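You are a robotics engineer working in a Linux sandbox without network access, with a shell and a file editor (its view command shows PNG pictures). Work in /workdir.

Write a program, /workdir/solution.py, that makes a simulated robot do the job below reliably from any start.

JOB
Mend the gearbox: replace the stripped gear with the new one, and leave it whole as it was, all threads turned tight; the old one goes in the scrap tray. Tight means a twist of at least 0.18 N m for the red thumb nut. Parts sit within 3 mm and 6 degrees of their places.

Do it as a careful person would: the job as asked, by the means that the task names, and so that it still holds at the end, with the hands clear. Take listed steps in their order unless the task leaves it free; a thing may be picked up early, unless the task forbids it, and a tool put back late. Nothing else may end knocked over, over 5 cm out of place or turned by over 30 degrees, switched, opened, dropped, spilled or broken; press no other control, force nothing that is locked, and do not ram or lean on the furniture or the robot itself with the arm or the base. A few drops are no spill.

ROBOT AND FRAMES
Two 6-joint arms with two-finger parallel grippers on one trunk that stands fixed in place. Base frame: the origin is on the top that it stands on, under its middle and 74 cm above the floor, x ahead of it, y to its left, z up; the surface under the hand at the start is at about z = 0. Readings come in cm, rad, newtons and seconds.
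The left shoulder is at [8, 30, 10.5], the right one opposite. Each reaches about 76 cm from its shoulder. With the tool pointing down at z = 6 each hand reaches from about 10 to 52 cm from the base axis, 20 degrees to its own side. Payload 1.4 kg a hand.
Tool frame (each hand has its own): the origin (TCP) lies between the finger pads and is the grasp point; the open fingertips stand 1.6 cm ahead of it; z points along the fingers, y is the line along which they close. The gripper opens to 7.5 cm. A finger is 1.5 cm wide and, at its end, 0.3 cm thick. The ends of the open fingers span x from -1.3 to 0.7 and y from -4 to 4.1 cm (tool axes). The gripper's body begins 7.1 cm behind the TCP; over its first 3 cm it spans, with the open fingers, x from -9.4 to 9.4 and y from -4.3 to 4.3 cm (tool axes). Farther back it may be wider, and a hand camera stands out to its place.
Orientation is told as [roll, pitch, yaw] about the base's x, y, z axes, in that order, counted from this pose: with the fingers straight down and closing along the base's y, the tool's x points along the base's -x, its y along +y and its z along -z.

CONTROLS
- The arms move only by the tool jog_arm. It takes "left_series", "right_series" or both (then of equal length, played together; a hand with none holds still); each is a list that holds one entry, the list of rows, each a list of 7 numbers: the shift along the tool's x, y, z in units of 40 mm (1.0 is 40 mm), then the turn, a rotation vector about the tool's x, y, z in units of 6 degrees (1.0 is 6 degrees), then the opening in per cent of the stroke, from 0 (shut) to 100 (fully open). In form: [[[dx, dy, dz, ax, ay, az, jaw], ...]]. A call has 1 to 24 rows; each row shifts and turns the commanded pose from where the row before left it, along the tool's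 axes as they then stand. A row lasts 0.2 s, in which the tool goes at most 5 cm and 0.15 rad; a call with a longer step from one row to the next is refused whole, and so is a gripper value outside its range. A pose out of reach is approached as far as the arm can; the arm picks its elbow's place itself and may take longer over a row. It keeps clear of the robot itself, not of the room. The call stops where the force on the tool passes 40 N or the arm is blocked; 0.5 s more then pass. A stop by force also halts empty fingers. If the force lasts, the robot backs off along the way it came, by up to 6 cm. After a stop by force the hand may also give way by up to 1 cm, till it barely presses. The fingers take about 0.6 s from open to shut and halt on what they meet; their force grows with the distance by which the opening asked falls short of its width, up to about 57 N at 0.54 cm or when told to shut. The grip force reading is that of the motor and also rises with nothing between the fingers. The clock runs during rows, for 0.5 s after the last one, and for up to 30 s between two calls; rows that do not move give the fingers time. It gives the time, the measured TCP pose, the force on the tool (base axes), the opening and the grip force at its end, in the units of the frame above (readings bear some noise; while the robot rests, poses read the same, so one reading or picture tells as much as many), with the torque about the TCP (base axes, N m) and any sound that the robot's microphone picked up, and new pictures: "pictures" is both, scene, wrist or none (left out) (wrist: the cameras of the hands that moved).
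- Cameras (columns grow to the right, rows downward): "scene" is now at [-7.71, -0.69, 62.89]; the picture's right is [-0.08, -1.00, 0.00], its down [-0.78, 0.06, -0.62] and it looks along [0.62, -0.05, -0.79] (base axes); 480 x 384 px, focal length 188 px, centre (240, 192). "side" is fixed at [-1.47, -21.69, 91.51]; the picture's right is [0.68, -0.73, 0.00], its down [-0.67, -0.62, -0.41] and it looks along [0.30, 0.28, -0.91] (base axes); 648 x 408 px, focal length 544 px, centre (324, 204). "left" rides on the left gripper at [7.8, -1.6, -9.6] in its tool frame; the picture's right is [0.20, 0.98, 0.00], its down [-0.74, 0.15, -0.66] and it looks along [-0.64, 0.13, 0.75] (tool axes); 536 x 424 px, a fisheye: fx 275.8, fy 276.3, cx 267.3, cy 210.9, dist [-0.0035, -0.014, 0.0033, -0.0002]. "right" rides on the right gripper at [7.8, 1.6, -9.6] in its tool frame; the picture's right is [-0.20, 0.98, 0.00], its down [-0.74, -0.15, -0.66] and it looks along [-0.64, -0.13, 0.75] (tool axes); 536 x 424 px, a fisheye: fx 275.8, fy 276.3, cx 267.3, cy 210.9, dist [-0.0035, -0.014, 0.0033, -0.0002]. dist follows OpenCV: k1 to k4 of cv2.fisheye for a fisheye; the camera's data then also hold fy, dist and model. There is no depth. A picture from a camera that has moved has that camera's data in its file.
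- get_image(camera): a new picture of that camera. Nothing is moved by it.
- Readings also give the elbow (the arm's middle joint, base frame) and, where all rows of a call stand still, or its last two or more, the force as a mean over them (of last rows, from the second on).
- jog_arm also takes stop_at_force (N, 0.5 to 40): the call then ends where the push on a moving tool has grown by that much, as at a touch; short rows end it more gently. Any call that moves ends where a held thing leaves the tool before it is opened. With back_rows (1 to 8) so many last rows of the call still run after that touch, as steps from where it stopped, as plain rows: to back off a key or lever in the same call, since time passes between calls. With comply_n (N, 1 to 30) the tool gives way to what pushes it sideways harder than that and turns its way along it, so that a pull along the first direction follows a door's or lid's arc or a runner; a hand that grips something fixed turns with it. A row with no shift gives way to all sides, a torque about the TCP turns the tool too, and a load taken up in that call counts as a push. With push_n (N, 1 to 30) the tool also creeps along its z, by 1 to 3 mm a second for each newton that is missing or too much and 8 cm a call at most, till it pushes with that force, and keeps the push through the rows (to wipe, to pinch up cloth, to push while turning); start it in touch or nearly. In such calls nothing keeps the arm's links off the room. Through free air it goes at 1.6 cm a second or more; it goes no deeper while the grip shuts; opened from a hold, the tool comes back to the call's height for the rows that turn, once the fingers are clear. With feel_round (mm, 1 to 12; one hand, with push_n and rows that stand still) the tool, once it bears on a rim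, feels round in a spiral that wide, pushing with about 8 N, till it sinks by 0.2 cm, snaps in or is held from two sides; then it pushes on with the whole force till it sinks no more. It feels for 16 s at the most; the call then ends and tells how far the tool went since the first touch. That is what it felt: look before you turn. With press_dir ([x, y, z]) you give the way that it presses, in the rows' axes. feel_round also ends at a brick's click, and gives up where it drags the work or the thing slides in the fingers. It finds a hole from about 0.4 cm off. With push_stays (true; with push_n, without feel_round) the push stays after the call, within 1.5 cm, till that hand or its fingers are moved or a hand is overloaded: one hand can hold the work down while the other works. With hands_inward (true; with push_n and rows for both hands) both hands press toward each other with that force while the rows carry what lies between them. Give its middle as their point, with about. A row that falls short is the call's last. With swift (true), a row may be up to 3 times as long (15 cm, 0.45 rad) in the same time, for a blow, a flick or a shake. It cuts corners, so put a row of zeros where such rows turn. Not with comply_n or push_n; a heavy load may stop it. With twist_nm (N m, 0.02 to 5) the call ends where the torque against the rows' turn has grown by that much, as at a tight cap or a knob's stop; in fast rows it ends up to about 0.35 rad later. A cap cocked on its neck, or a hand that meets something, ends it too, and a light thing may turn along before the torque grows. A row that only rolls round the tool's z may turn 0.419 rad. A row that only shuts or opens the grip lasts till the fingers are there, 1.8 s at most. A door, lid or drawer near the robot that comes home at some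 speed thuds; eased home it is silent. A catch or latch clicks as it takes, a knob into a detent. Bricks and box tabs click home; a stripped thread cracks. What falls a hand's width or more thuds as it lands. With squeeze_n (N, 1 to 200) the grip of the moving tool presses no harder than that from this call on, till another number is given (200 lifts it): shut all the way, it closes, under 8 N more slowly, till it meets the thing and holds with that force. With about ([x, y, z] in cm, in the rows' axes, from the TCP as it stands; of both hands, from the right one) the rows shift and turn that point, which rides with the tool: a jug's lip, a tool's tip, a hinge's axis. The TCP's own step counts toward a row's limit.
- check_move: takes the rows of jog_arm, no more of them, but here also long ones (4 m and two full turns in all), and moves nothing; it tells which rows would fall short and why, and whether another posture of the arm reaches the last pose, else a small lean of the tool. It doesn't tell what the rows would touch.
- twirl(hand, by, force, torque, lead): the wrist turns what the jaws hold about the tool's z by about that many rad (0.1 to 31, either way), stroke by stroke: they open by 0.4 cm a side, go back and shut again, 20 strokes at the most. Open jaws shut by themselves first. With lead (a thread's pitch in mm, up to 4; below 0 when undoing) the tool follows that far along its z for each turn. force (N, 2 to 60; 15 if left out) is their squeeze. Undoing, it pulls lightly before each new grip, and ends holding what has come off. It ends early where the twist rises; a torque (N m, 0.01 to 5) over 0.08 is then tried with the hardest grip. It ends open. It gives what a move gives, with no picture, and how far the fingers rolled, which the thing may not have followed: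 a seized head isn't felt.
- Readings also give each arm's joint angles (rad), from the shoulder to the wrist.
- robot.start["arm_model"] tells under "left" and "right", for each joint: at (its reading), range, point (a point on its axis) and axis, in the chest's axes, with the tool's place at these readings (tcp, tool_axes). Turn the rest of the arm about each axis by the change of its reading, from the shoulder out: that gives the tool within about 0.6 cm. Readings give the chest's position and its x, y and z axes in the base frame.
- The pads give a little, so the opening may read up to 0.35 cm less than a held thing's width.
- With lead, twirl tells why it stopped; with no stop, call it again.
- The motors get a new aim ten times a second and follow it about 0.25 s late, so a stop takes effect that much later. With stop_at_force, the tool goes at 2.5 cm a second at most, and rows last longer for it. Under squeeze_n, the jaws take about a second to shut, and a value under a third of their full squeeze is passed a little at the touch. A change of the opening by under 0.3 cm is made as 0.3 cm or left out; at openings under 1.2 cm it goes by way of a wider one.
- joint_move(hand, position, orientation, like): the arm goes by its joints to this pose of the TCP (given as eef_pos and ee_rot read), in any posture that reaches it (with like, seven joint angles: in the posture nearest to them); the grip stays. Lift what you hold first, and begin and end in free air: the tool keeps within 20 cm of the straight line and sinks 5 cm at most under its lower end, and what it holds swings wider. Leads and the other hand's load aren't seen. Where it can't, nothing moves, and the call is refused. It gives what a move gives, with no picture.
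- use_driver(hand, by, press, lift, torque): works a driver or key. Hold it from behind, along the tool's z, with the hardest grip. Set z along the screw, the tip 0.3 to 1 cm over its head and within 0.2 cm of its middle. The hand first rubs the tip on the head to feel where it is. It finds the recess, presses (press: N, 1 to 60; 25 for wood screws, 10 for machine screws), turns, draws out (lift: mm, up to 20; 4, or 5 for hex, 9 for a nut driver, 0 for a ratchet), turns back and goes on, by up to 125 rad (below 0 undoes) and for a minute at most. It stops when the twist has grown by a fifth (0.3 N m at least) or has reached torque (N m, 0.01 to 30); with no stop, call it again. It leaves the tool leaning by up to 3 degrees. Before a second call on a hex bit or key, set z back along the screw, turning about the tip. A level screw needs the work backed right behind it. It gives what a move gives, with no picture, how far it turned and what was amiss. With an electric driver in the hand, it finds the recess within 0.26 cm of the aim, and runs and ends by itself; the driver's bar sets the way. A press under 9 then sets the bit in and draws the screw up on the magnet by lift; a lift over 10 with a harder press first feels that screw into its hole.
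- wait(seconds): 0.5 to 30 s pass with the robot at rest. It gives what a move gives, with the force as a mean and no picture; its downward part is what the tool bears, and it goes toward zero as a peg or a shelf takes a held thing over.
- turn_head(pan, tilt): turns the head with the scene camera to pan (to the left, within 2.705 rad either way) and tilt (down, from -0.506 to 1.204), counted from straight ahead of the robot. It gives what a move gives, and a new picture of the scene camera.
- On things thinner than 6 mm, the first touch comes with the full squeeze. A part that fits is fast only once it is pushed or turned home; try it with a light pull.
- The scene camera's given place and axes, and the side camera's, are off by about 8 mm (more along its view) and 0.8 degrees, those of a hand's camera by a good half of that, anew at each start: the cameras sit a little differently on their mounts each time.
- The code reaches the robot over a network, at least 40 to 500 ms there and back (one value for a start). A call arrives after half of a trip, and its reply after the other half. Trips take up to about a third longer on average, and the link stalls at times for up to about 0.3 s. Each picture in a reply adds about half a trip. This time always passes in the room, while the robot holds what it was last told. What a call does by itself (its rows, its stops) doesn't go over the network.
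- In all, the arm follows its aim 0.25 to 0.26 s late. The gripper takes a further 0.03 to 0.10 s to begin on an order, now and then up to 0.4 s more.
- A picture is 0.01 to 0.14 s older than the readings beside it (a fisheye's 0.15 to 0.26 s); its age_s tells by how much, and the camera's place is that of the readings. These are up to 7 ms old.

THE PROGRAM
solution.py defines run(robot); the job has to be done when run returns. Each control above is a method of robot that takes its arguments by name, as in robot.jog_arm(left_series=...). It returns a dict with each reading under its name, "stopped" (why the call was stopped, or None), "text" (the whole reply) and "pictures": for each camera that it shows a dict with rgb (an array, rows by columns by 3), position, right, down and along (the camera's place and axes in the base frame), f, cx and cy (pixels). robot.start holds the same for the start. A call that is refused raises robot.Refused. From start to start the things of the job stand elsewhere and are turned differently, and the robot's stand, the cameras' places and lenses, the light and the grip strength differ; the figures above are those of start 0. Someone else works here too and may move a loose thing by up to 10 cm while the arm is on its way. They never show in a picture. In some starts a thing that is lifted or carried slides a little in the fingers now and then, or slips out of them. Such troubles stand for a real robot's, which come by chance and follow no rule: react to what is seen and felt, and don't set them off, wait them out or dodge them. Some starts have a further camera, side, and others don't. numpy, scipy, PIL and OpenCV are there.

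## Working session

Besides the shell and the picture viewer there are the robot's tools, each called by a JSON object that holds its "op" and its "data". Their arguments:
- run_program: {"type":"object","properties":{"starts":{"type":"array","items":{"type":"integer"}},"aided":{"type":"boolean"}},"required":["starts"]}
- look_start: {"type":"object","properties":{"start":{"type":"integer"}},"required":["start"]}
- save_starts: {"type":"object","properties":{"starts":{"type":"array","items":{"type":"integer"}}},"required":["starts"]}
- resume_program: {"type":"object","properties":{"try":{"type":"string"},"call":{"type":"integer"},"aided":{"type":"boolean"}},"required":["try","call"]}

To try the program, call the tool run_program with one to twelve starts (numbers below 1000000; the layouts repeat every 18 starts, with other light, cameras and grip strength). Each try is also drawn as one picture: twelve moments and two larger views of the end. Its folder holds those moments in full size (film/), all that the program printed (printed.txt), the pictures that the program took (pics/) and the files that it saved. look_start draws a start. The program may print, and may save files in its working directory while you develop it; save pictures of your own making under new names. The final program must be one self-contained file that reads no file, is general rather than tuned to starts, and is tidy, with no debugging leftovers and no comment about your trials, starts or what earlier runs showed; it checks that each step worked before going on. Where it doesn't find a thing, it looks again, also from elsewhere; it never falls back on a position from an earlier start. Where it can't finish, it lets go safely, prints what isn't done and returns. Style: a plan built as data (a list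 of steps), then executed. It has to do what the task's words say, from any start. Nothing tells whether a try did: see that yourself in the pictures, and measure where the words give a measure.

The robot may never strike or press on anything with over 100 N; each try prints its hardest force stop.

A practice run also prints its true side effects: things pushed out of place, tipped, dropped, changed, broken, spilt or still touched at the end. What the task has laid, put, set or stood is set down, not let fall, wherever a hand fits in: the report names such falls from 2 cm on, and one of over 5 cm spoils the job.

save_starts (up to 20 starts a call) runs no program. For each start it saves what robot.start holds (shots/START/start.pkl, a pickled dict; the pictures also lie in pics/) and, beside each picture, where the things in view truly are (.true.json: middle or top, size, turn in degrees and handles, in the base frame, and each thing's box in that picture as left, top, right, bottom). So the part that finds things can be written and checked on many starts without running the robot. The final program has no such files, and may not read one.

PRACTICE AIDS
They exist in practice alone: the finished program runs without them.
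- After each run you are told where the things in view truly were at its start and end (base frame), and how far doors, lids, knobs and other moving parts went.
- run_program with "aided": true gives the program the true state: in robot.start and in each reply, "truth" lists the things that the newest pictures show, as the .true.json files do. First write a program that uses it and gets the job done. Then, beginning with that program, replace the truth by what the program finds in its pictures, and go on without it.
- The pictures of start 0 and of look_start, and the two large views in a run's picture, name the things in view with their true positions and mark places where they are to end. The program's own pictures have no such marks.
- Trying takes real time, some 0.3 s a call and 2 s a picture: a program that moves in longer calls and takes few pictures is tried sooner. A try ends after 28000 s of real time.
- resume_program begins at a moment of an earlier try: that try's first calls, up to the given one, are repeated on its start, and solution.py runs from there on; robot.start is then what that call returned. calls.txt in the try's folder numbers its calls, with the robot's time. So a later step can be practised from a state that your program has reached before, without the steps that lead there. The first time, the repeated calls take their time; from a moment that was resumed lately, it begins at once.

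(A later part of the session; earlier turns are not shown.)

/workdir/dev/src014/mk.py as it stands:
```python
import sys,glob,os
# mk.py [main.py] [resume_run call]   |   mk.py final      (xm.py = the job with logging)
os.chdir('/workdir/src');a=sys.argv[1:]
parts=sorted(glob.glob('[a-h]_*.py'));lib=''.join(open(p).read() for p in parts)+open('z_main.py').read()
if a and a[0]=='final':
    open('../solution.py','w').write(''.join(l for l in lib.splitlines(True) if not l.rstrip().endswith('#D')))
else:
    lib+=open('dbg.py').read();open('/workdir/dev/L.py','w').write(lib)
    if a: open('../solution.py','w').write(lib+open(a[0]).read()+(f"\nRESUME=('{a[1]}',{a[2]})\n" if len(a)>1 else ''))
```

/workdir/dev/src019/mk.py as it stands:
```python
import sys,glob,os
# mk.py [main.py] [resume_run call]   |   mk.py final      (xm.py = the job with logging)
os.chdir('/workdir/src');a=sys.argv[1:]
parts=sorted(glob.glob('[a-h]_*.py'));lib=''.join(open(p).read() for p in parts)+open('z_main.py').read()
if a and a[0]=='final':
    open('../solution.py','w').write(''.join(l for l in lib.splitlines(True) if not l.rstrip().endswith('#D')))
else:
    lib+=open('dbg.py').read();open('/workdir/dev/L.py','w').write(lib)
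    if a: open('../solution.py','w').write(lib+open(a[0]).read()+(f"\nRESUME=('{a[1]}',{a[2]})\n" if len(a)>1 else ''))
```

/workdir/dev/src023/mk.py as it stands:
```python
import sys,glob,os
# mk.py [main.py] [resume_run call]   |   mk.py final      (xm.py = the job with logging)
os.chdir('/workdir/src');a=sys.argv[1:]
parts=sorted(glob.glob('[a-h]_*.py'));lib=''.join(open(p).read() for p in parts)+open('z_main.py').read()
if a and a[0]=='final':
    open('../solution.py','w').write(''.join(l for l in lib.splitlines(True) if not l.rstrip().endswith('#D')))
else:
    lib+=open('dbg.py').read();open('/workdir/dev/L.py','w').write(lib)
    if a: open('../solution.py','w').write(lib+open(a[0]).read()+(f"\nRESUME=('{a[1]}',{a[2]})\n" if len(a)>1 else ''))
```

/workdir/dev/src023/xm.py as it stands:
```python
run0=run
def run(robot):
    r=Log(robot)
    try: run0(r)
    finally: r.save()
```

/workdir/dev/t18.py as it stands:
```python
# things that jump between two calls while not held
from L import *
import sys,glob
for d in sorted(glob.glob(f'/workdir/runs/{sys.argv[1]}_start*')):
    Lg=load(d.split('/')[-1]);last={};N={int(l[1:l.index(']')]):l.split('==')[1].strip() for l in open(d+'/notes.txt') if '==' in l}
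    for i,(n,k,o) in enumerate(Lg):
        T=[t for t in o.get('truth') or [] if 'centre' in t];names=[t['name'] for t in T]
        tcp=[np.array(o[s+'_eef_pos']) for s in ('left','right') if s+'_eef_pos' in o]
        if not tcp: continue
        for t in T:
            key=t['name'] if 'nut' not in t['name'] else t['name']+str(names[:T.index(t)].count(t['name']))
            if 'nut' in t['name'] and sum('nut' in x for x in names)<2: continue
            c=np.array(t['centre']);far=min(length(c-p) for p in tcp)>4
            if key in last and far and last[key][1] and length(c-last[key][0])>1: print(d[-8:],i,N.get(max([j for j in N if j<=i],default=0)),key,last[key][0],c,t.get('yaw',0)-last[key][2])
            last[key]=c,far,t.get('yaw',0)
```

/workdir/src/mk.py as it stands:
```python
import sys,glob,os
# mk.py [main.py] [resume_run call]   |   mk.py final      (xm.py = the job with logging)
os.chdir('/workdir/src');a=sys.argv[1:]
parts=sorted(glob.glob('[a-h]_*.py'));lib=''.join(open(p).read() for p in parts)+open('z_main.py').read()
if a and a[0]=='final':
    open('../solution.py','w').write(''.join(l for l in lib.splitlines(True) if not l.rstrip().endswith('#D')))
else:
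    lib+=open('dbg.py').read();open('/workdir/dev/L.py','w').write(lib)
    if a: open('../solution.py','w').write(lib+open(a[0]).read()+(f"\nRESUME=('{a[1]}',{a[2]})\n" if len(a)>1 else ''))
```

{"op": "run_program", "data": {"starts": [19,22,24,25,27,28,31,34], "aided": true}}

```text
start 19: the program ran to its end; ended at 1267 s after 736 calls; force stops 0; side effects: none; picture: runs/023_start19/film.png
truly, at the start (base frame, cm): gearbox case middle [21.0, -3.2, 3.2], turned -86.0 degrees; small gear middle [20.7, 1.6, 3.9], turned -86.0 degrees; large gear middle [21.3, -6.9, 3.9], turned -86.0 degrees; new gear middle [26.2, -25.4, 1.6], turned -78.0 degrees; gearbox cover middle [21.0, -3.2, 6.4], turned -86.0 degrees; red thumb nut middle [20.5, 5.2, 6.4], turned -86.0 degrees; red thumb nut middle [21.6, -11.6, 6.4], turned -86.0 degrees; stripped gear middle [21.1, -2.0, 3.9], turned -78.0 degrees; scrap tray top [24.0, 23.1, 0.4], turned -101.0 degrees; blue spares tray middle [30.6, -31.1, 0.5], turned -86.0 degrees; scrap tray middle [24.0, 23.1, 1.6], turned -101.0 degrees; green plug middle [26.0, 43.2, 0.7], turned 180.0 degrees; blue plug middle [20.7, 43.4, 0.7], turned -180.0 degrees; gearbox leaflet middle [56.4, 1.7, 13.3], turned -99.0 degrees; shirt basket middle [34.0, -63.2, 4.0], turned 180.0 degrees; teal club t-shirt middle [33.1, -64.2, 3.9], its own corners (two of the hem, then the upper outer ends) [[41.2, -64.7, 0.6], [33.6, -66.5, 0.5], [31.5, -54.4, 0.5], [39.2, -71.5, 0.7]], the middle of its top edge [23.9, -58.9, 0.6], 17% lying open
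truly, at the end (base frame, cm): gearbox case middle [21.0, -3.2, 3.2], turned -86.0 degrees; small gear middle [20.7, 1.6, 3.9], turned -87.0 degrees; large gear middle [21.2, -6.9, 3.9], turned -86.0 degrees; new gear middle [21.0, -2.1, 3.9], turned -47.0 degrees; gearbox cover middle [21.1, -3.3, 6.3], turned -87.0 degrees; red thumb nut middle [20.5, 5.2, 6.4], turned -3.0 degrees; red thumb nut middle [21.5, -11.6, 6.4], turned -96.0 degrees; stripped gear middle [24.2, 23.5, 1.6], turned -9.0 degrees; scrap tray top [24.0, 23.1, 0.4], turned -101.0 degrees; blue spares tray middle [30.6, -31.1, 0.5], turned -86.0 degrees; scrap tray middle [24.0, 23.1, 1.6], turned -101.0 degrees; green plug middle [26.0, 43.2, 0.7], turned 180.0 degrees; blue plug middle [20.7, 43.4, 0.7], turned -180.0 degrees; teal club t-shirt middle [33.1, -64.2, 3.9], its own corners (two of the hem, then the upper outer ends) [[41.2, -64.7, 0.6], [33.6, -66.5, 0.5], [31.5, -54.4, 0.5], [39.2, -71.5, 0.7]], the middle of its top edge [23.9, -58.9, 0.6], 17% lying open; shirt basket middle [34.0, -63.2, 4.0], turned 180.0 degrees; gearbox leaflet middle [56.4, 1.7, 13.3], turned -99.0 degrees
The gearbox is mended.

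start 22: the program ran to its end; ended at 1490 s after 748 calls; force stops 0; side effects: none; picture: runs/023_start22/film.png
truly, at the start (base frame, cm): gearbox case middle [23.7, -2.3, 3.2], turned -147.0 degrees; small gear middle [27.7, 0.4, 3.9], turned -147.0 degrees; large gear middle [20.6, -4.3, 3.9], turned -147.0 degrees; new gear middle [26.6, -27.4, 1.6], turned -91.0 degrees; gearbox cover middle [23.7, -2.3, 6.4], turned -147.0 degrees; red thumb nut middle [30.7, 2.4, 6.4], turned -147.0 degrees; red thumb nut middle [16.7, -6.9, 6.4], turned -147.0 degrees; stripped gear middle [24.8, -1.7, 3.9], turned -138.0 degrees; scrap tray top [26.4, 18.9, 0.4], turned -100.0 degrees; blue spares tray middle [29.6, -33.9, 0.5], turned -99.0 degrees; scrap tray middle [26.4, 18.9, 1.6], turned -100.0 degrees; green plug middle [26.0, 43.2, 0.7], turned 180.0 degrees; gearbox leaflet middle [55.0, -9.9, 13.3], turned -96.0 degrees; blue plug middle [20.7, 43.4, 0.7], turned -180.0 degrees; shirt basket middle [34.0, -63.2, 4.0], turned 180.0 degrees; teal club t-shirt middle [33.1, -64.2, 3.9], its own corners (two of the hem, then the upper outer ends) [[41.2, -64.7, 0.6], [33.6, -66.5, 0.5], [31.5, -54.4, 0.5], [39.2, -71.5, 0.7]], the middle of its top edge [23.9, -58.9, 0.6], 17% lying open
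truly, at the end (base frame, cm): gearbox case middle [23.8, -2.3, 3.2], turned -147.0 degrees; small gear middle [27.7, 0.3, 3.9], turned -147.0 degrees; large gear middle [20.7, -4.3, 3.9], turned -147.0 degrees; new gear middle [24.7, -1.7, 3.9], turned -90.0 degrees; gearbox cover middle [23.7, -2.3, 6.3], turned -147.0 degrees; red thumb nut middle [30.8, 2.3, 6.4], turned -179.0 degrees; red thumb nut middle [16.7, -6.9, 6.4], turned 41.0 degrees; stripped gear middle [26.6, 18.9, 1.6], turned -140.0 degrees; scrap tray top [26.4, 18.9, 0.4], turned -100.0 degrees; blue spares tray middle [29.6, -33.9, 0.5], turned -99.0 degrees; scrap tray middle [26.4, 18.9, 1.6], turned -100.0 degrees; green plug middle [26.0, 43.2, 0.7], turned 180.0 degrees; blue plug middle [20.7, 43.4, 0.7], turned -180.0 degrees; yellow plug middle [15.5, 43.2, 0.7], turned 180.0 degrees; gearbox leaflet middle [55.0, -9.9, 13.3], turned -96.0 degrees; teal club t-shirt middle [33.1, -64.2, 3.9], its own corners (two of the hem, then the upper outer ends) [[41.2, -64.7, 0.6], [33.6, -66.5, 0.5], [31.5, -54.4, 0.5], [39.2, -71.5, 0.7]], the middle of its top edge [23.9, -58.9, 0.6], 17% lying open
The gearbox is mended.

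start 24: the program ran to its end; ended at 1454 s after 711 calls; force stops 0; side effects: none; picture: runs/023_start24/film.png
truly, at the start (base frame, cm): gearbox case middle [15.8, -5.4, 3.2], turned -116.0 degrees; small gear middle [17.9, -1.1, 3.9], turned -116.0 degrees; large gear middle [14.2, -8.8, 3.9], turned -116.0 degrees; new gear middle [22.9, -28.9, 1.6], turned -81.0 degrees; gearbox cover middle [15.8, -5.4, 6.4], turned -116.0 degrees; red thumb nut middle [19.4, 2.1, 6.4], turned -116.0 degrees; red thumb nut middle [12.1, -13.0, 6.4], turned -116.0 degrees; stripped gear middle [16.4, -4.4, 3.9], turned -108.0 degrees; scrap tray top [28.4, 18.7, 0.4], turned -122.0 degrees; blue spares tray middle [27.0, -34.9, 0.5], turned -89.0 degrees; scrap tray middle [28.4, 18.7, 1.6], turned -122.0 degrees; green plug middle [26.0, 43.2, 0.7], turned 180.0 degrees; blue plug middle [20.7, 43.4, 0.7], turned -180.0 degrees; gearbox leaflet middle [54.1, 4.6, 13.3], turned -105.0 degrees; shirt basket middle [34.0, -63.2, 4.0], turned 180.0 degrees; teal club t-shirt middle [33.1, -64.2, 3.9], its own corners (two of the hem, then the upper outer ends) [[41.2, -64.7, 0.6], [33.6, -66.5, 0.5], [31.5, -54.4, 0.5], [39.2, -71.5, 0.7]], the middle of its top edge [23.9, -58.9, 0.6], 17% lying open
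truly, at the end (base frame, cm): gearbox case middle [15.7, -5.4, 3.2], turned -116.0 degrees; small gear middle [17.8, -1.1, 3.9], turned -121.0 degrees; large gear middle [14.1, -8.7, 3.9], turned -120.0 degrees; new gear middle [16.2, -4.4, 3.9], turned -4.0 degrees; gearbox cover middle [15.7, -5.5, 6.3], turned -116.0 degrees; red thumb nut middle [19.4, 2.1, 6.4], turned -26.0 degrees; red thumb nut middle [12.0, -12.9, 6.4], turned -29.0 degrees; stripped gear middle [28.8, 18.8, 1.6], turned -110.0 degrees; scrap tray top [28.4, 18.7, 0.4], turned -122.0 degrees; blue spares tray middle [27.0, -34.9, 0.5], turned -89.0 degrees; scrap tray middle [28.4, 18.7, 1.6], turned -122.0 degrees; green plug middle [26.0, 43.2, 0.7], turned 180.0 degrees; blue plug middle [20.7, 43.4, 0.7], turned -180.0 degrees; teal club t-shirt middle [33.1, -64.2, 3.9], its own corners (two of the hem, then the upper outer ends) [[41.2, -64.7, 0.6], [33.6, -66.5, 0.5], [31.5, -54.4, 0.5], [39.2, -71.5, 0.7]], the middle of its top edge [23.9, -58.9, 0.6], 17% lying open; shirt basket middle [34.0, -63.2, 4.0], turned 180.0 degrees; gearbox leaflet middle [54.1, 4.6, 13.3], turned -105.0 degrees
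The gearbox is mended.

start 25: the program ran to its end; ended at 1272 s after 688 calls; force stops 0; side effects: none; picture: runs/023_start25/film.png
truly, at the start (base frame, cm): gearbox case middle [21.0, -4.6, 3.2], turned -115.0 degrees; small gear middle [23.0, -0.2, 3.9], turned -115.0 degrees; large gear middle [19.5, -7.9, 3.9], turned -115.0 degrees; new gear middle [23.1, -25.5, 1.6], turned -79.0 degrees; gearbox cover middle [21.0, -4.6, 6.4], turned -115.0 degrees; red thumb nut middle [24.6, 3.0, 6.4], turned -115.0 degrees; red thumb nut middle [17.5, -12.2, 6.4], turned -115.0 degrees; stripped gear middle [21.6, -3.6, 3.9], turned -107.0 degrees; scrap tray top [27.4, 19.6, 0.4], turned -101.0 degrees; blue spares tray middle [27.3, -31.3, 0.5], turned -87.0 degrees; scrap tray middle [27.4, 19.6, 1.6], turned -101.0 degrees; green plug middle [26.0, 43.2, 0.7], turned 180.0 degrees; blue plug middle [20.7, 43.4, 0.7], turned -180.0 degrees; gearbox leaflet middle [55.2, 5.3, 13.3], turned -90.0 degrees; shirt basket middle [34.0, -63.2, 4.0], turned 180.0 degrees; teal club t-shirt middle [33.1, -64.2, 3.9], its own corners (two of the hem, then the upper outer ends) [[41.2, -64.7, 0.6], [33.6, -66.5, 0.5], [31.5, -54.4, 0.5], [39.2, -71.5, 0.7]], the middle of its top edge [23.9, -58.9, 0.6], 17% lying open
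truly, at the end (base frame, cm): gearbox case middle [20.9, -4.5, 3.2], turned -115.0 degrees; small gear middle [22.9, -0.2, 3.9], turned -115.0 degrees; large gear middle [19.4, -7.9, 3.9], turned -115.0 degrees; new gear middle [21.4, -3.5, 3.9], turned -57.0 degrees; gearbox cover middle [20.9, -4.5, 6.3], turned -115.0 degrees; red thumb nut middle [24.5, 3.1, 6.4], turned -130.0 degrees; red thumb nut middle [17.4, -12.2, 6.4], turned -30.0 degrees; stripped gear middle [27.6, 19.4, 1.6], turned -140.0 degrees; scrap tray top [27.4, 19.6, 0.4], turned -101.0 degrees; blue spares tray middle [27.3, -31.3, 0.5], turned -87.0 degrees; scrap tray middle [27.4, 19.6, 1.6], turned -101.0 degrees; green plug middle [26.0, 43.2, 0.7], turned 180.0 degrees; blue plug middle [20.7, 43.4, 0.7], turned -180.0 degrees; yellow plug middle [15.5, 43.2, 0.7], turned 180.0 degrees; shirt basket middle [34.0, -63.2, 4.0], turned 180.0 degrees; teal club t-shirt middle [33.1, -64.2, 3.9], its own corners (two of the hem, then the upper outer ends) [[41.2, -64.7, 0.6], [33.6, -66.5, 0.5], [31.5, -54.4, 0.5], [39.2, -71.5, 0.7]], the middle of its top edge [23.9, -58.9, 0.6], 17% lying open
The gearbox is mended.

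start 27: the program ran to its end; ended at 1413 s after 730 calls; force stops 0; side effects: none; picture: runs/023_start27/film.png
truly, at the start (base frame, cm): gearbox case middle [19.2, -4.1, 3.2], turned -111.0 degrees; small gear middle [20.9, 0.4, 3.9], turned -111.0 degrees; large gear middle [17.9, -7.6, 3.9], turned -111.0 degrees; new gear middle [25.8, -27.3, 1.6], turned -81.0 degrees; gearbox cover middle [19.2, -4.1, 6.4], turned -111.0 degrees; red thumb nut middle [22.2, 3.8, 6.4], turned -111.0 degrees; red thumb nut middle [16.2, -11.9, 6.4], turned -111.0 degrees; stripped gear middle [19.7, -3.0, 3.9], turned -103.0 degrees; scrap tray top [29.2, 16.9, 0.4], turned -90.0 degrees; blue spares tray middle [29.9, -33.2, 0.5], turned -89.0 degrees; scrap tray middle [29.2, 16.9, 1.6], turned -90.0 degrees; green plug middle [26.0, 43.2, 0.7], turned 180.0 degrees; blue plug middle [20.7, 43.4, 0.7], turned -180.0 degrees; gearbox leaflet middle [57.2, 0.3, 13.3], turned -93.0 degrees; shirt basket middle [34.0, -63.2, 4.0], turned 180.0 degrees; teal club t-shirt middle [33.1, -64.2, 3.9], its own corners (two of the hem, then the upper outer ends) [[41.2, -64.7, 0.6], [33.6, -66.5, 0.5], [31.5, -54.4, 0.5], [39.2, -71.5, 0.7]], the middle of its top edge [23.9, -58.9, 0.6], 17% lying open
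truly, at the end (base frame, cm): gearbox case middle [19.1, -4.1, 3.2], turned -110.0 degrees; small gear middle [20.8, 0.3, 3.9], turned -110.0 degrees; large gear middle [17.8, -7.6, 3.9], turned -110.0 degrees; new gear middle [19.5, -3.1, 3.9], turned -36.0 degrees; gearbox cover middle [19.1, -4.0, 6.3], turned -111.0 degrees; red thumb nut middle [22.1, 3.7, 6.4], turned -128.0 degrees; red thumb nut middle [16.2, -12.0, 6.4], turned -12.0 degrees; stripped gear middle [29.6, 17.0, 1.6], turned -143.0 degrees; scrap tray top [29.2, 16.9, 0.4], turned -90.0 degrees; blue spares tray middle [29.9, -33.2, 0.5], turned -89.0 degrees; green plug middle [26.0, 43.2, 0.7], turned 180.0 degrees; scrap tray middle [29.2, 16.9, 1.6], turned -90.0 degrees; blue plug middle [20.7, 43.4, 0.7], turned -180.0 degrees; yellow plug middle [15.5, 43.2, 0.7], turned 180.0 degrees; teal club t-shirt middle [33.1, -64.2, 3.9], its own corners (two of the hem, then the upper outer ends) [[41.2, -64.7, 0.6], [33.6, -66.5, 0.5], [31.5, -54.4, 0.5], [39.2, -71.5, 0.7]], the middle of its top edge [23.9, -58.9, 0.6], 17% lying open; shirt basket middle [34.0, -63.2, 4.0], turned 180.0 degrees
The gearbox is mended.

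start 28: the program ran to its end; ended at 1389 s after 693 calls; force stops 0; side effects: none; picture: runs/023_start28/film.png
truly, at the start (base frame, cm): gearbox case middle [28.5, -3.9, 3.2], turned -108.0 degrees; small gear middle [30.0, 0.6, 3.9], turned -108.0 degrees; large gear middle [27.4, -7.4, 3.9], turned -108.0 degrees; new gear middle [24.5, -29.7, 1.6], turned -78.0 degrees; gearbox cover middle [28.5, -3.9, 6.4], turned -108.0 degrees; red thumb nut middle [31.2, 4.1, 6.4], turned -108.0 degrees; red thumb nut middle [25.9, -11.9, 6.4], turned -108.0 degrees; stripped gear middle [29.0, -2.9, 3.9], turned -100.0 degrees; scrap tray top [23.6, 21.1, 0.4], turned -72.0 degrees; blue spares tray middle [28.9, -35.4, 0.5], turned -86.0 degrees; scrap tray middle [23.6, 21.1, 1.6], turned -72.0 degrees; green plug middle [26.0, 43.2, 0.7], turned 180.0 degrees; blue plug middle [20.7, 43.4, 0.7], turned -180.0 degrees; gearbox leaflet middle [52.1, 4.7, 13.3], turned -95.0 degrees; shirt basket middle [34.0, -63.2, 4.0], turned 180.0 degrees; teal club t-shirt middle [33.1, -64.2, 3.9], its own corners (two of the hem, then the upper outer ends) [[41.2, -64.7, 0.6], [33.6, -66.5, 0.5], [31.5, -54.4, 0.5], [39.2, -71.5, 0.7]], the middle of its top edge [23.9, -58.9, 0.6], 17% lying open
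truly, at the end (base frame, cm): gearbox case middle [28.5, -3.9, 3.2], turned -108.0 degrees; small gear middle [30.0, 0.7, 3.9], turned -108.0 degrees; large gear middle [27.4, -7.4, 3.9], turned -108.0 degrees; new gear middle [28.8, -2.8, 3.9], turned -67.0 degrees; gearbox cover middle [28.5, -4.0, 6.3], turned -108.0 degrees; red thumb nut middle [31.1, 4.1, 6.4], turned -118.0 degrees; red thumb nut middle [25.9, -11.9, 6.4], turned 0.0 degrees; stripped gear middle [23.7, 21.3, 1.6], turned -140.0 degrees; scrap tray top [23.6, 21.1, 0.4], turned -72.0 degrees; blue spares tray middle [28.9, -35.4, 0.5], turned -86.0 degrees; scrap tray middle [23.6, 21.1, 1.6], turned -72.0 degrees; green plug middle [26.0, 43.2, 0.7], turned 180.0 degrees; blue plug middle [20.7, 43.4, 0.7], turned -180.0 degrees; yellow plug middle [15.5, 43.2, 0.7], turned 180.0 degrees; shirt basket middle [34.0, -63.2, 4.0], turned 180.0 degrees; teal club t-shirt middle [33.1, -64.2, 3.9], its own corners (two of the hem, then the upper outer ends) [[41.2, -64.7, 0.6], [33.6, -66.5, 0.5], [31.5, -54.4, 0.5], [39.2, -71.5, 0.7]], the middle of its top edge [23.9, -58.9, 0.6], 17% lying open
The gearbox is mended.

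start 31: the program ran to its end; ended at 1321 s after 716 calls; force stops 0; side effects: none; picture: runs/023_start31/film.png
truly, at the start (base frame, cm): gearbox case middle [34.2, -7.0, 3.2], turned -98.0 degrees; small gear middle [35.0, -2.3, 3.9], turned -98.0 degrees; large gear middle [33.7, -10.7, 3.9], turned -98.0 degrees; new gear middle [25.8, -28.1, 1.6], turned -83.0 degrees; gearbox cover middle [34.2, -7.0, 6.4], turned -98.0 degrees; red thumb nut middle [35.5, 1.3, 6.4], turned -98.0 degrees; red thumb nut middle [33.0, -15.4, 6.4], turned -98.0 degrees; stripped gear middle [34.6, -5.9, 3.9], turned -90.0 degrees; scrap tray top [31.1, 18.7, 0.4], turned -59.0 degrees; blue spares tray middle [29.7, -34.2, 0.5], turned -91.0 degrees; scrap tray middle [31.1, 18.7, 1.6], turned -59.0 degrees; green plug middle [26.0, 43.2, 0.7], turned 180.0 degrees; blue plug middle [20.7, 43.4, 0.7], turned -180.0 degrees; gearbox leaflet middle [56.4, -8.5, 13.3], turned -92.0 degrees; yellow plug middle [15.5, 43.2, 0.7], turned 180.0 degrees; shirt basket middle [34.0, -63.2, 4.0], turned 180.0 degrees
truly, at the end (base frame, cm): gearbox case middle [34.2, -7.0, 3.2], turned -99.0 degrees; small gear middle [34.9, -2.3, 3.9], turned -99.0 degrees; large gear middle [33.6, -10.6, 3.9], turned -99.0 degrees; new gear middle [34.3, -5.9, 3.9], turned -59.0 degrees; gearbox cover middle [34.1, -7.1, 6.3], turned -99.0 degrees; red thumb nut middle [35.5, 1.3, 6.4], turned -106.0 degrees; red thumb nut middle [32.8, -15.3, 6.4], turned -83.0 degrees; stripped gear middle [31.0, 19.2, 1.6], turned -2.0 degrees; scrap tray top [31.1, 18.7, 0.4], turned -59.0 degrees; blue spares tray middle [29.7, -34.2, 0.5], turned -91.0 degrees; scrap tray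 middle [31.1, 18.7, 1.6], turned -59.0 degrees; green plug middle [26.0, 43.2, 0.7], turned 180.0 degrees; blue plug middle [20.7, 43.4, 0.7], turned -180.0 degrees; yellow plug middle [15.5, 43.2, 0.7], turned 180.0 degrees; shirt basket middle [34.0, -63.2, 4.0], turned 180.0 degrees; teal club t-shirt middle [33.1, -64.2, 3.9], its own corners (two of the hem, then the upper outer ends) [[41.2, -64.7, 0.6], [33.6, -66.5, 0.5], [31.5, -54.4, 0.5], [39.2, -71.5, 0.7]], the middle of its top edge [23.9, -58.9, 0.6], 17% lying open
The gearbox is mended.

start 34: the program ran to its end; ended at 1317 s after 677 calls; force stops 0; side effects: none; picture: runs/023_start34/film.png
truly, at the start (base frame, cm): gearbox case middle [12.4, -7.7, 3.2], turned -94.0 degrees; small gear middle [12.7, -2.9, 3.9], turned -94.0 degrees; large gear middle [12.2, -11.4, 3.9], turned -94.0 degrees; new gear middle [24.6, -28.1, 1.6], turned -78.0 degrees; gearbox cover middle [12.4, -7.7, 6.4], turned -94.0 degrees; red thumb nut middle [13.0, 0.7, 6.4], turned -94.0 degrees; red thumb nut middle [11.9, -16.1, 6.4], turned -94.0 degrees; stripped gear middle [12.6, -6.5, 3.9], turned -85.0 degrees; scrap tray top [25.8, 17.1, 0.4], turned -101.0 degrees; blue spares tray middle [29.1, -33.8, 0.5], turned -86.0 degrees; scrap tray middle [25.8, 17.1, 1.6], turned -101.0 degrees; green plug middle [26.0, 43.2, 0.7], turned 180.0 degrees; blue plug middle [20.7, 43.4, 0.7], turned -180.0 degrees; gearbox leaflet middle [55.5, 7.1, 13.3], turned -107.0 degrees; shirt basket middle [34.0, -63.2, 4.0], turned 180.0 degrees; teal club t-shirt middle [33.1, -64.2, 3.9], its own corners (two of the hem, then the upper outer ends) [[41.2, -64.7, 0.6], [33.6, -66.5, 0.5],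 [31.5, -54.4, 0.5], [39.2, -71.5, 0.7]], the middle of its top edge [23.9, -58.9, 0.6], 17% lying open
truly, at the end (base frame, cm): gearbox case middle [12.5, -7.8, 3.2], turned -94.0 degrees; small gear middle [12.8, -3.0, 3.9], turned -94.0 degrees; large gear middle [12.2, -11.5, 3.9], turned -94.0 degrees; new gear middle [12.6, -6.6, 3.9], turned 63.0 degrees; gearbox cover middle [12.5, -7.8, 6.3], turned -94.0 degrees; red thumb nut middle [13.0, 0.6, 6.4], turned -98.0 degrees; red thumb nut middle [11.9, -16.2, 6.4], turned 86.0 degrees; stripped gear middle [25.9, 17.5, 1.6], turned -62.0 degrees; scrap tray top [25.8, 17.1, 0.4], turned -101.0 degrees; blue spares tray middle [29.1, -33.8, 0.5], turned -86.0 degrees; scrap tray middle [25.8, 17.1, 1.6], turned -101.0 degrees; green plug middle [26.0, 43.2, 0.7], turned 180.0 degrees; blue plug middle [20.7, 43.4, 0.7], turned -180.0 degrees; teal club t-shirt middle [33.1, -64.2, 3.9], its own corners (two of the hem, then the upper outer ends) [[41.2, -64.7, 0.6], [33.6, -66.5, 0.5], [31.5, -54.4, 0.5], [39.2, -71.5, 0.7]], the middle of its top edge [23.9, -58.9, 0.6], 17% lying open; shirt basket middle [34.0, -63.2, 4.0], turned 180.0 degrees; gearbox leaflet middle [55.5, 7.1, 13.3], turned -107.0 degrees
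The gearbox is mended.
```

```bash
cd /workdir; cd dev; python3 t20.py 023 | cut -c1-420; python3 t13.py 023; python3 t18.py 023; grep -h "watch" ../runs/023_start19/notes.txt | cut -c1-150 | head -24; cat ../runs/023_start19/printed.txt | tail -5; ls ../runs/023_start19
```

```text
023_start19 calls 735 pecks [3, 1] tw ['0.50>0.39', '0.49>0.42'] h ['5.75', '5.63'] off ['6.27', '6.17'] | 
023_start22 calls 747 pecks [1, 5] tw ['0.51>0.40', '0.55>0.45'] h ['5.52', '5.74'] off ['6.23', '6.34'] | 
023_start24 calls 710 pecks [2, 3, 1] tw ['0.46>0.41', '0.55>0.42'] h ['5.59', '5.61'] off ['6.25', '6.26'] | [323] new gear does not go down onto its seat
023_start25 calls 687 pecks [1, 1] tw ['0.53>0.40', '0.48>0.40'] h ['5.61', '5.68'] off ['6.22', '6.26'] | 
023_start27 calls 729 pecks [1, 1] tw ['0.45>0.38', '0.52>0.35'] h ['5.71', '5.72'] off ['6.33', '6.24'] | [358] right hand was stopped in row 8 (right hand): the held 
023_start28 calls 692 pecks [1, 1] tw ['0.42>0.39', '0.50>0.42'] h ['5.68', '5.74'] off ['6.33', '6.28'] | 
023_start31 calls 714 pecks [1, 1] tw ['0.54>0.39', '0.44>0.35'] h ['5.61', '5.58'] off ['6.27', '6.18'] | [262] right hand was stopped in row 11 (right hand): the held
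023_start34 calls 676 pecks [1, 1] tw ['0.63>0.46', '0.41>0.36'] h ['5.64', '5.73'] off ['6.33', '6.27'] | 
settle 0.05 82 tries 2.7 exhausted 0.18 err [0.04 0.05 0.19]
settle 0.07 50 tries 1.5 exhausted 0.22 err [0.04 0.07 0.2 ]
settle 0.12 310 tries 0.4 exhausted 0.4 err [0.09 0.15 0.45]
free twist [-0.02  0.01  0.04  0.07  0.09]
[134] watch right nut [61/1.00 61/1.00 61/1.00] [-0.11 0.02 -0.10 -0.02 -0.10 0.00] e[-0.30 -0.57 -0.27] tilt1
[225] watch left nut [57/0.94 57/0.94 58/1.00] [0.04 0.01 0.11 0.00 -0.10 -0.00] e[0.10 -0.30 -0.32] tilt1
[246] watch cover [132/0.89 132/0.89 131/0.88 130/0.88 50/0.27 48/0.22 67/0.32] [0.01 -0.01 0.00 -0.17 -0.06 0.18] e[0.12 -0.57 0.15] y-1
[250] watch cover [141/0.95 141/0.95 141/0.95 141/0.95 141/0.95 79/0.24 61/0.12] [0.00 0.01 0.00 -0.02 -0.07 -0.10] e[0.06 -0.54 0.09] y-0
[278] watch stripped gear [65/0.77 66/0.79 66/0.79] [0.13 -0.01 0.07 -0.08 0.18 0.00] e[0.03 -0.39 0.14]
[285] watch stripped gear [62/0.77 64/0.81 64/0.81] [-0.01 -0.01 -0.03 -0.07 0.01 0.00] e[0.16 -0.25 -0.26]
[306] watch new gear [67/0.85 64/0.81 64/0.81] [0.01 0.01 0.01 -0.04 0.06 0.00] e[-0.24 -0.62 -0.35] tilt1
[312] watch new gear [50/0.56 49/0.54 50/0.54] [-0.01 -0.02 -0.01 0.09 0.02 0.00] e[0.11 -0.57 -0.08] tilt1
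[320] watch new gear [53/0.60 52/0.62 52/0.62] [-0.00 -0.00 -0.01 0.07 0.04 -0.00] e[0.22 -0.54 -0.19]
[362] watch cover [139/0.94 139/0.92 139/0.94 139/0.94 139/0.94 82/0.27 76/0.35] [-0.10 0.00 0.05 0.15 -0.38 -0.22] e[-0.06 -0.48 0.13] y-0
[368] watch cover [136/0.91 136/0.91 136/0.91 136/0.91 71/0.43 48/0.24 70/0.23] [-0.00 -0.01 0.01 -0.08 -0.09 0.01] e[0.07 -0.54 0.22] y-0 tilt1
[379] watch cover [134/0.89 133/0.88 87/0.52 54/0.25 49/0.27 50/0.24 65/0.32] [0.00 -0.00 0.00 -0.05 0.03 0.05] e[0.23 -0.57 0.21] y-1
[386] watch cover [125/0.78 127/0.78 126/0.78 52/0.25 57/0.31 54/0.28 61/0.26] [0.00 -0.00 0.00 -0.01 -0.03 0.03] e[0.15 -0.58 0.17] y0
[414] watch right nut [61/1.00 61/1.00 61/1.00] [-0.06 -0.01 0.02 -0.01 -0.15 -0.00] e[-0.20 -0.56 -0.41] tilt1
[426] watch right nut [58/0.90 59/0.90 58/0.86] [-0.03 -0.00 0.04 0.01 -0.11 -0.00] e[0.07 -0.49 -0.14] tilt1
[574] watch left nut [59/1.00 59/1.00 59/1.00] [0.01 0.00 0.05 0.02 -0.08 -0.00] e[0.17 -0.28 -0.20] tilt1
[585] watch left nut [58/0.97 58/0.97 58/0.97] [-0.01 -0.00 -0.00 0.01 -0.03 0.00] e[0.11 -0.22 -0.27]
[596] watch left nut [59/1.00 59/1.00 59/1.00] [-0.00 -0.00 0.00 0.01 -0.04 0.00] e[0.15 -0.29 -0.26] tilt1
[605] watch left nut [57/0.95 57/0.95 57/0.95] [0.00 -0.00 0.00 0.03 0.00 0.00] e[0.13 -0.29 -0.21]
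The gearbox is mended.
calls.txt
film
film.png
log.pkl
notes.txt
pics
printed.txt
solution.py
states.pklTraceback (most recent call last):
  File "/workdir/dev/t13.py", line 8, in <module>
    side=[s for s in k if 'series' in s][0][:-7];w=L[i-1][2].get(side+'_width') or L[i-2][2].get(side+'_width');name='nut' if w>2.2 else 'cover' if w<1.35 else ' gear'
                                                                                                                              ^^^^^
TypeError: '>' not supported between instances of 'NoneType' and 'float'
```

```bash
cd /workdir && python3 src/mk.py final && wc -l solution.py && python3 -m py_compile solution.py && sed -n 1,330p solution.py
```

```text
1716 solution.py
"""Replace the stripped gear of the gearbox with the new one.

Lengths are in cm and angles in rad. Poses are 4 x 4 matrices.
"""
import re
from collections import namedtuple
from contextlib import suppress

import cv2
import numpy as np
from scipy import ndimage
from scipy.optimize import least_squares
from scipy.spatial.transform import Rotation


class Trouble(Exception):
    """A step did not do what it should."""


# ---------------------------------------------------------------- geometry

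FINGERS_DOWN = np.diag([-1.0, 1.0, -1.0, 1.0])


def pose(position=(0, 0, 0), turn=(0, 0, 0)):
    """The pose at a position, turned by a rotation vector."""
    matrix = np.eye(4)
    matrix[:3, :3] = Rotation.from_rotvec(turn).as_matrix()
    matrix[:3, 3] = position
    return matrix


def from_axes(axes, position):
    matrix = pose(position)
    matrix[:3, :3] = Rotation.from_matrix(np.transpose(axes)).as_matrix()
    return matrix


def from_vector(vector):
    return pose(vector[:3], vector[3:])


def to_vector(matrix):
    return np.r_[matrix[:3, 3], Rotation.from_matrix(matrix[:3, :3]).as_rotvec()]


def inverse(matrix):
    result = np.eye(4)
    result[:3, :3] = matrix[:3, :3].T
    result[:3, 3] = -matrix[:3, :3].T @ matrix[:3, 3]
    return result


def apply(matrix, points):
    return np.asarray(points) @ matrix[:3, :3].T + matrix[:3, 3]


def upright(x, y, z, yaw=0.0):
    return pose((x, y, z), (0, 0, yaw))


def pointing_down(x, y, z, yaw):
    return upright(x, y, z, yaw) @ FINGERS_DOWN


def raised(matrix, height):
    return pose((0, 0, height)) @ matrix


def yaw_of(matrix):
    """The turn about the vertical of an upright thing or of a tool that points down."""
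    return np.arctan2(-matrix[0, 1], matrix[1, 1])


def tilt_of(matrix):
    return np.arccos(np.clip(matrix[2, 2], -1, 1))


def levelled(matrix):
    return upright(*matrix[:3, 3], yaw_of(matrix))


def apart(first, second):
    """How far two poses are from each other, seen from above."""
    return length(first[:2, 3] - second[:2, 3])


def alike(first, second, tolerance):
    """Whether two poses lean the same way and are within a tolerance, seen from above."""
    return apart(first, second) < tolerance and length(first[:3, 2] - second[:3, 2]) < 0.2


def wrap(angle, period=2 * np.pi):
    return (angle + period / 2) % period - period / 2


def length(vector):
    return np.linalg.norm(vector, axis=-1)


def unit(vector):
    return vector / np.maximum(length(vector), 1e-9)[..., None]


class Chain:
    """Forward and inverse kinematics of one arm."""

    JOINTS = [0, 1, 3, 4, 5, 6]

    def __init__(self, start, side):
        model = start["arm_model"][side]
        chest = np.array(start["chest position"])
        self.at = np.array(model["at"])[self.JOINTS]
        self.limits = np.array(model["range"])[self.JOINTS]
        self.points = np.array(model["point"])[self.JOINTS] + chest
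        self.axes = unit(np.array(model["axis"])[self.JOINTS])
        self.home = from_axes(model["tool_axes"], np.array(model["tcp"]) + chest)
        self.mirror = np.sign(self.axes[0, 2])
        self.cross = np.array([np.cross(np.eye(3), axis) for axis in self.axes])
        self.shift = np.zeros(3)

    def relocate(self, shift):
        """Reckon from now on as if the whole arm stood that much further."""
        self.shift += shift
        self.points += shift
        self.home[:3, 3] += shift

    @property
    def foot(self):
        return self.points[0, :2]

    def jacobian(self, joints):
        """The tool's pose, and how it shifts and turns with each joint."""
        matrix = np.eye(4)
        points, axes = np.zeros((2, 6, 3))
        for i, angle in enumerate(joints - self.at):
            points[i] = matrix[:3, :3] @ self.points[i] + matrix[:3, 3]
            axes[i] = matrix[:3, :3] @ self.axes[i]
            step, cross = np.eye(4), self.cross[i]
            step[:3, :3] += np.sin(angle) * cross + (1 - np.cos(angle)) * cross @ cross
            step[:3, 3] = self.points[i] - step[:3, :3] @ self.points[i]
            matrix = matrix @ step
        matrix = matrix @ self.home
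        return matrix, np.vstack([np.cross(axes, matrix[:3, 3] - points).T, axes.T])

    def forward(self, joints):
        return self.jacobian(joints)[0]

    def polar(self, matrix):
        """Distance, bearing and height of a pose from the arm's foot."""
        x, y = matrix[:2, 3] - self.foot
        return np.array([np.hypot(x, y), np.arctan2(y, x), matrix[2, 3]])

    def position(self, distance, bearing, height):
        return np.r_[self.foot + distance * np.array([np.cos(bearing), np.sin(bearing)]), height]

    def backward(self, goal):
        """The joint angles that give the goal pose with the elbow up, or None."""
        bearing = self.polar(goal)[1]
        joints = np.array([self.mirror * bearing, 0.3, 1.7, 1.2, np.pi / 2, self.mirror * wrap(bearing - yaw_of(goal))])
        weight = np.array([1, 1, 1, 20, 20, 20.0])
        for _ in range(30):
            matrix, jacobian = self.jacobian(joints)
            turn = Rotation.from_matrix(goal[:3, :3] @ matrix[:3, :3].T).as_rotvec()
            error = weight * np.r_[goal[:3, 3] - matrix[:3, 3], turn]
            if np.abs(error).max() < 1e-5:
                return joints
            jacobian *= weight[:, None]
            step = np.linalg.solve(jacobian.T @ jacobian + 1e-3 * np.eye(6), jacobian.T @ error)
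            joints += step * min(1, 0.5 / np.abs(step).max())
        return None

    def margin(self, joints):
        """How far the joints stay from their limits; below zero if out of reach."""
        if joints is None:
            return -1.0
        return min((joints - self.limits[:, 0]).min(), (self.limits[:, 1] - joints).min())


# ------------------------------------------------------------------ cameras

class Picture:
    """One picture with the model of its lens."""

    def __init__(self, data):
        self.rgb = data["rgb"]
        self.focal = np.array([data["f"], data.get("fy", data["f"])])
        self.centre = np.array([data["cx"], data["cy"]])
        self.fisheye = data["dist"] if data.get("model") == "fisheye" else None
        self.pose = from_axes([data["right"], data["down"], data["along"]], data["position"])
        self.smooth = cv2.GaussianBlur(self.rgb.astype(np.float32), (0, 0), 0.6)
        self.free = np.zeros(self.rgb.shape[:2], np.uint8)
        self.free[2:-2, 2:-2] = 1

    def stretch(self, angle):
        return np.polyval([*self.fisheye[::-1], 1], angle ** 2)

    def project(self, points):
        """Pixels of points given in the camera's frame."""
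        points = np.asarray(points, float)
        if self.fisheye is None:
            return points[..., :2] / np.maximum(points[..., 2:], 1e-3) * self.focal + self.centre
        angle = np.arctan2(length(points[..., :2]), points[..., 2])
        return unit(points[..., :2]) * (angle * self.stretch(angle))[..., None] * self.focal + self.centre

    def pixels(self, points):
        """Pixels of points given in the base frame."""
        return self.project(apply(inverse(self.pose), points))

    def colours(self, pixels):
        x, y = np.float32(pixels[..., 0]), np.float32(pixels[..., 1])
        return cv2.remap(self.smooth, x, y, cv2.INTER_CUBIC, borderMode=cv2.BORDER_REPLICATE)

    def shows(self, pixels):
        x, y = np.float32(pixels[..., 0]), np.float32(pixels[..., 1])
        return cv2.remap(self.free, x, y, cv2.INTER_NEAREST, borderValue=0) > 0


# ------------------------------------------------------------- edge fitting
# An edge model is an array with one row for each point of an edge: the point,
# the edge's direction, the side that is brighter, and the mix of red, green
# and blue in which it is brighter.

RED, GREEN, BLUE = np.eye(3)
NOT_RED = GREEN - 0.4 * RED
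WARM = RED - 0.6 * BLUE


def straight_edge(start, end, bright_side, mix, count, span=(0.02, 0.98)):
    start, end = np.array(start, float), np.array(end, float)
    points = start + np.linspace(*span, count)[:, None] * (end - start)
    return np.c_[points, np.tile(np.r_[unit(end - start), bright_side, mix], (count, 1))]


def round_edge(centre, radius, sign, mix, count):
    """A level circle that is brighter outside (sign 1) or inside (sign -1)."""
    angle = np.arange(count) * 2 * np.pi / count
    out = np.c_[np.cos(angle), np.sin(angle), 0 * angle]
    return np.c_[centre + radius * out, np.cross([0, 0, 1], out), sign * out, np.tile(mix, (count, 1))]


def cylinder_outline(eye, radius, bottom, top, sign, mix, count):
    """The outline of an upright cylinder seen from above."""
    edges = []
    for z, near in ((bottom, True), (top, False)):
        circle = round_edge([0, 0, z], radius, sign, mix, count)
        edges.append(circle[(circle[:, :2] @ eye[:2] > radius ** 2) == near])
    if length(eye[:2]) > 2 * radius:
        for way in (1, -1):
            angle = np.arctan2(eye[1], eye[0]) + way * np.arccos(radius / length(eye[:2]))
            out = np.array([np.cos(angle), np.sin(angle), 0])
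            edges.append(straight_edge(radius * out + [0, 0, bottom], radius * out + [0, 0, top],
                                       sign * out, mix, 5, (0.15, 0.85)))
    return np.vstack(edges)


def box_outline(eye, low, high, mix, spacing=0.15):
    """The outline of a box that is darker than what lies behind it."""
    corners = np.array([low, high], float)
    edges = []
    for a, b, along in ((0, 1, 2), (1, 2, 0), (2, 0, 1)):
        for i, j in np.ndindex(2, 2):
            outward = np.zeros(3)
            outward[[a, b]] = 2 * i - 1, 2 * j - 1
            ends = corners.copy()
            ends[:, a], ends[:, b] = corners[i, a], corners[j, b]
            facing = (eye - ends[0]) * outward > 0
            if facing[a] != facing[b]:
                outward[a if facing[a] else b] = 0
                size = corners[1, along] - corners[0, along]
                span = (0.15 / size, 1 - 0.15 / size)
                side = outward - np.dot(outward, unit(eye - ends[0])) * unit(eye - ends[0])
                edges.append(straight_edge(*ends, side, mix, int(size / spacing), span))
    return np.vstack(edges)


def rectangle_edge(half_x, half_y, z, sign, mix, spacing=0.35):
    """A level rectangle that is brighter outside (sign 1) or inside (sign -1)."""
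    edges = []
    for s in (1, -1):
        edges.append(straight_edge([-half_x, s * half_y, z], [half_x, s * half_y, z],
                                   [0, s * sign, 0], mix, int(2 * half_x / spacing)))
        edges.append(straight_edge([s * half_x, -half_y, z], [s * half_x, half_y, z],
                                   [s * sign, 0, 0], mix, int(2 * half_y / spacing)))
    return np.vstack(edges)


def find_edges(picture, seen_as, edges, reach):
    """Seek each edge point across its edge: pixels, normals, weights, and which are in view."""
    def project(points):
        return picture.project(apply(seen_as, points))

    pixels = project(edges[:, :3])
    along = unit(project(edges[:, :3] + 0.01 * edges[:, 3:6]) - pixels)
    across = along[:, ::-1] * [-1, 1]
    bright = project(edges[:, :3] + 0.01 * edges[:, 6:9]) - pixels
    across *= np.where((across * bright).sum(1) < 0, -1, 1)[:, None]
    steps = np.arange(-reach - 1, reach + 1.01, 0.5)
    line = pixels[:, None] + steps[None, :, None] * across[:, None]
    colours = np.mean([picture.colours(line + k * along[:, None]) for k in (-1, 0, 1)], 0)
    profile = (colours * edges[:, None, 9:12]).sum(2)
    slope = profile[:, 2:] - profile[:, :-2]
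    before, middle, after = slope[:, :-2], slope[:, 1:-1], slope[:, 2:]
    steps, shown = steps[2:-2], picture.shows(line)[:, 2:-2]
    peak = (middle >= before) & (middle > after) & shown
    score = np.where(peak, np.sqrt(np.maximum(middle, 0)) * np.exp(-0.5 * (steps / reach) ** 2), 0)
    best = np.arange(len(edges)), score.argmax(1)
    a, b, c = before[best], middle[best], after[best]
    shift = steps[best[1]] + 0.25 * (a - c) / np.minimum(a - 2 * b + c, -1e-6)
    in_view = shown[:, len(steps) // 2]
    found = (score[best] > 0) & (b > 4) & in_view
    return pixels + shift[:, None] * across, across, np.where(found, np.minimum(b / 15, 1), 0), in_view


class Fit:
    """The pose of an edge model fitted to a picture.

    The model is a function from the camera's place, in the thing's frame, to the edges
    that show from there. Spread says how far the thing may be from the guess, along and
    about its own axes. Count is the number of edge points that were met, and share their
    part of those in view, lengthwise or crosswise, whichever is less.
    """

    def __init__(self, picture, guess, model, spread, reaches):
        start = inverse(picture.pose) @ guess
        change, prior = np.zeros(6), np.asarray(spread, float) ** -2
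        self.pose, self.count, self.share, self.cost = guess, 0, 0.0, 1.0
        for reach in reaches:
            seen_as = start @ from_vector(change)
            edges = model(inverse(seen_as)[:3, 3])
```

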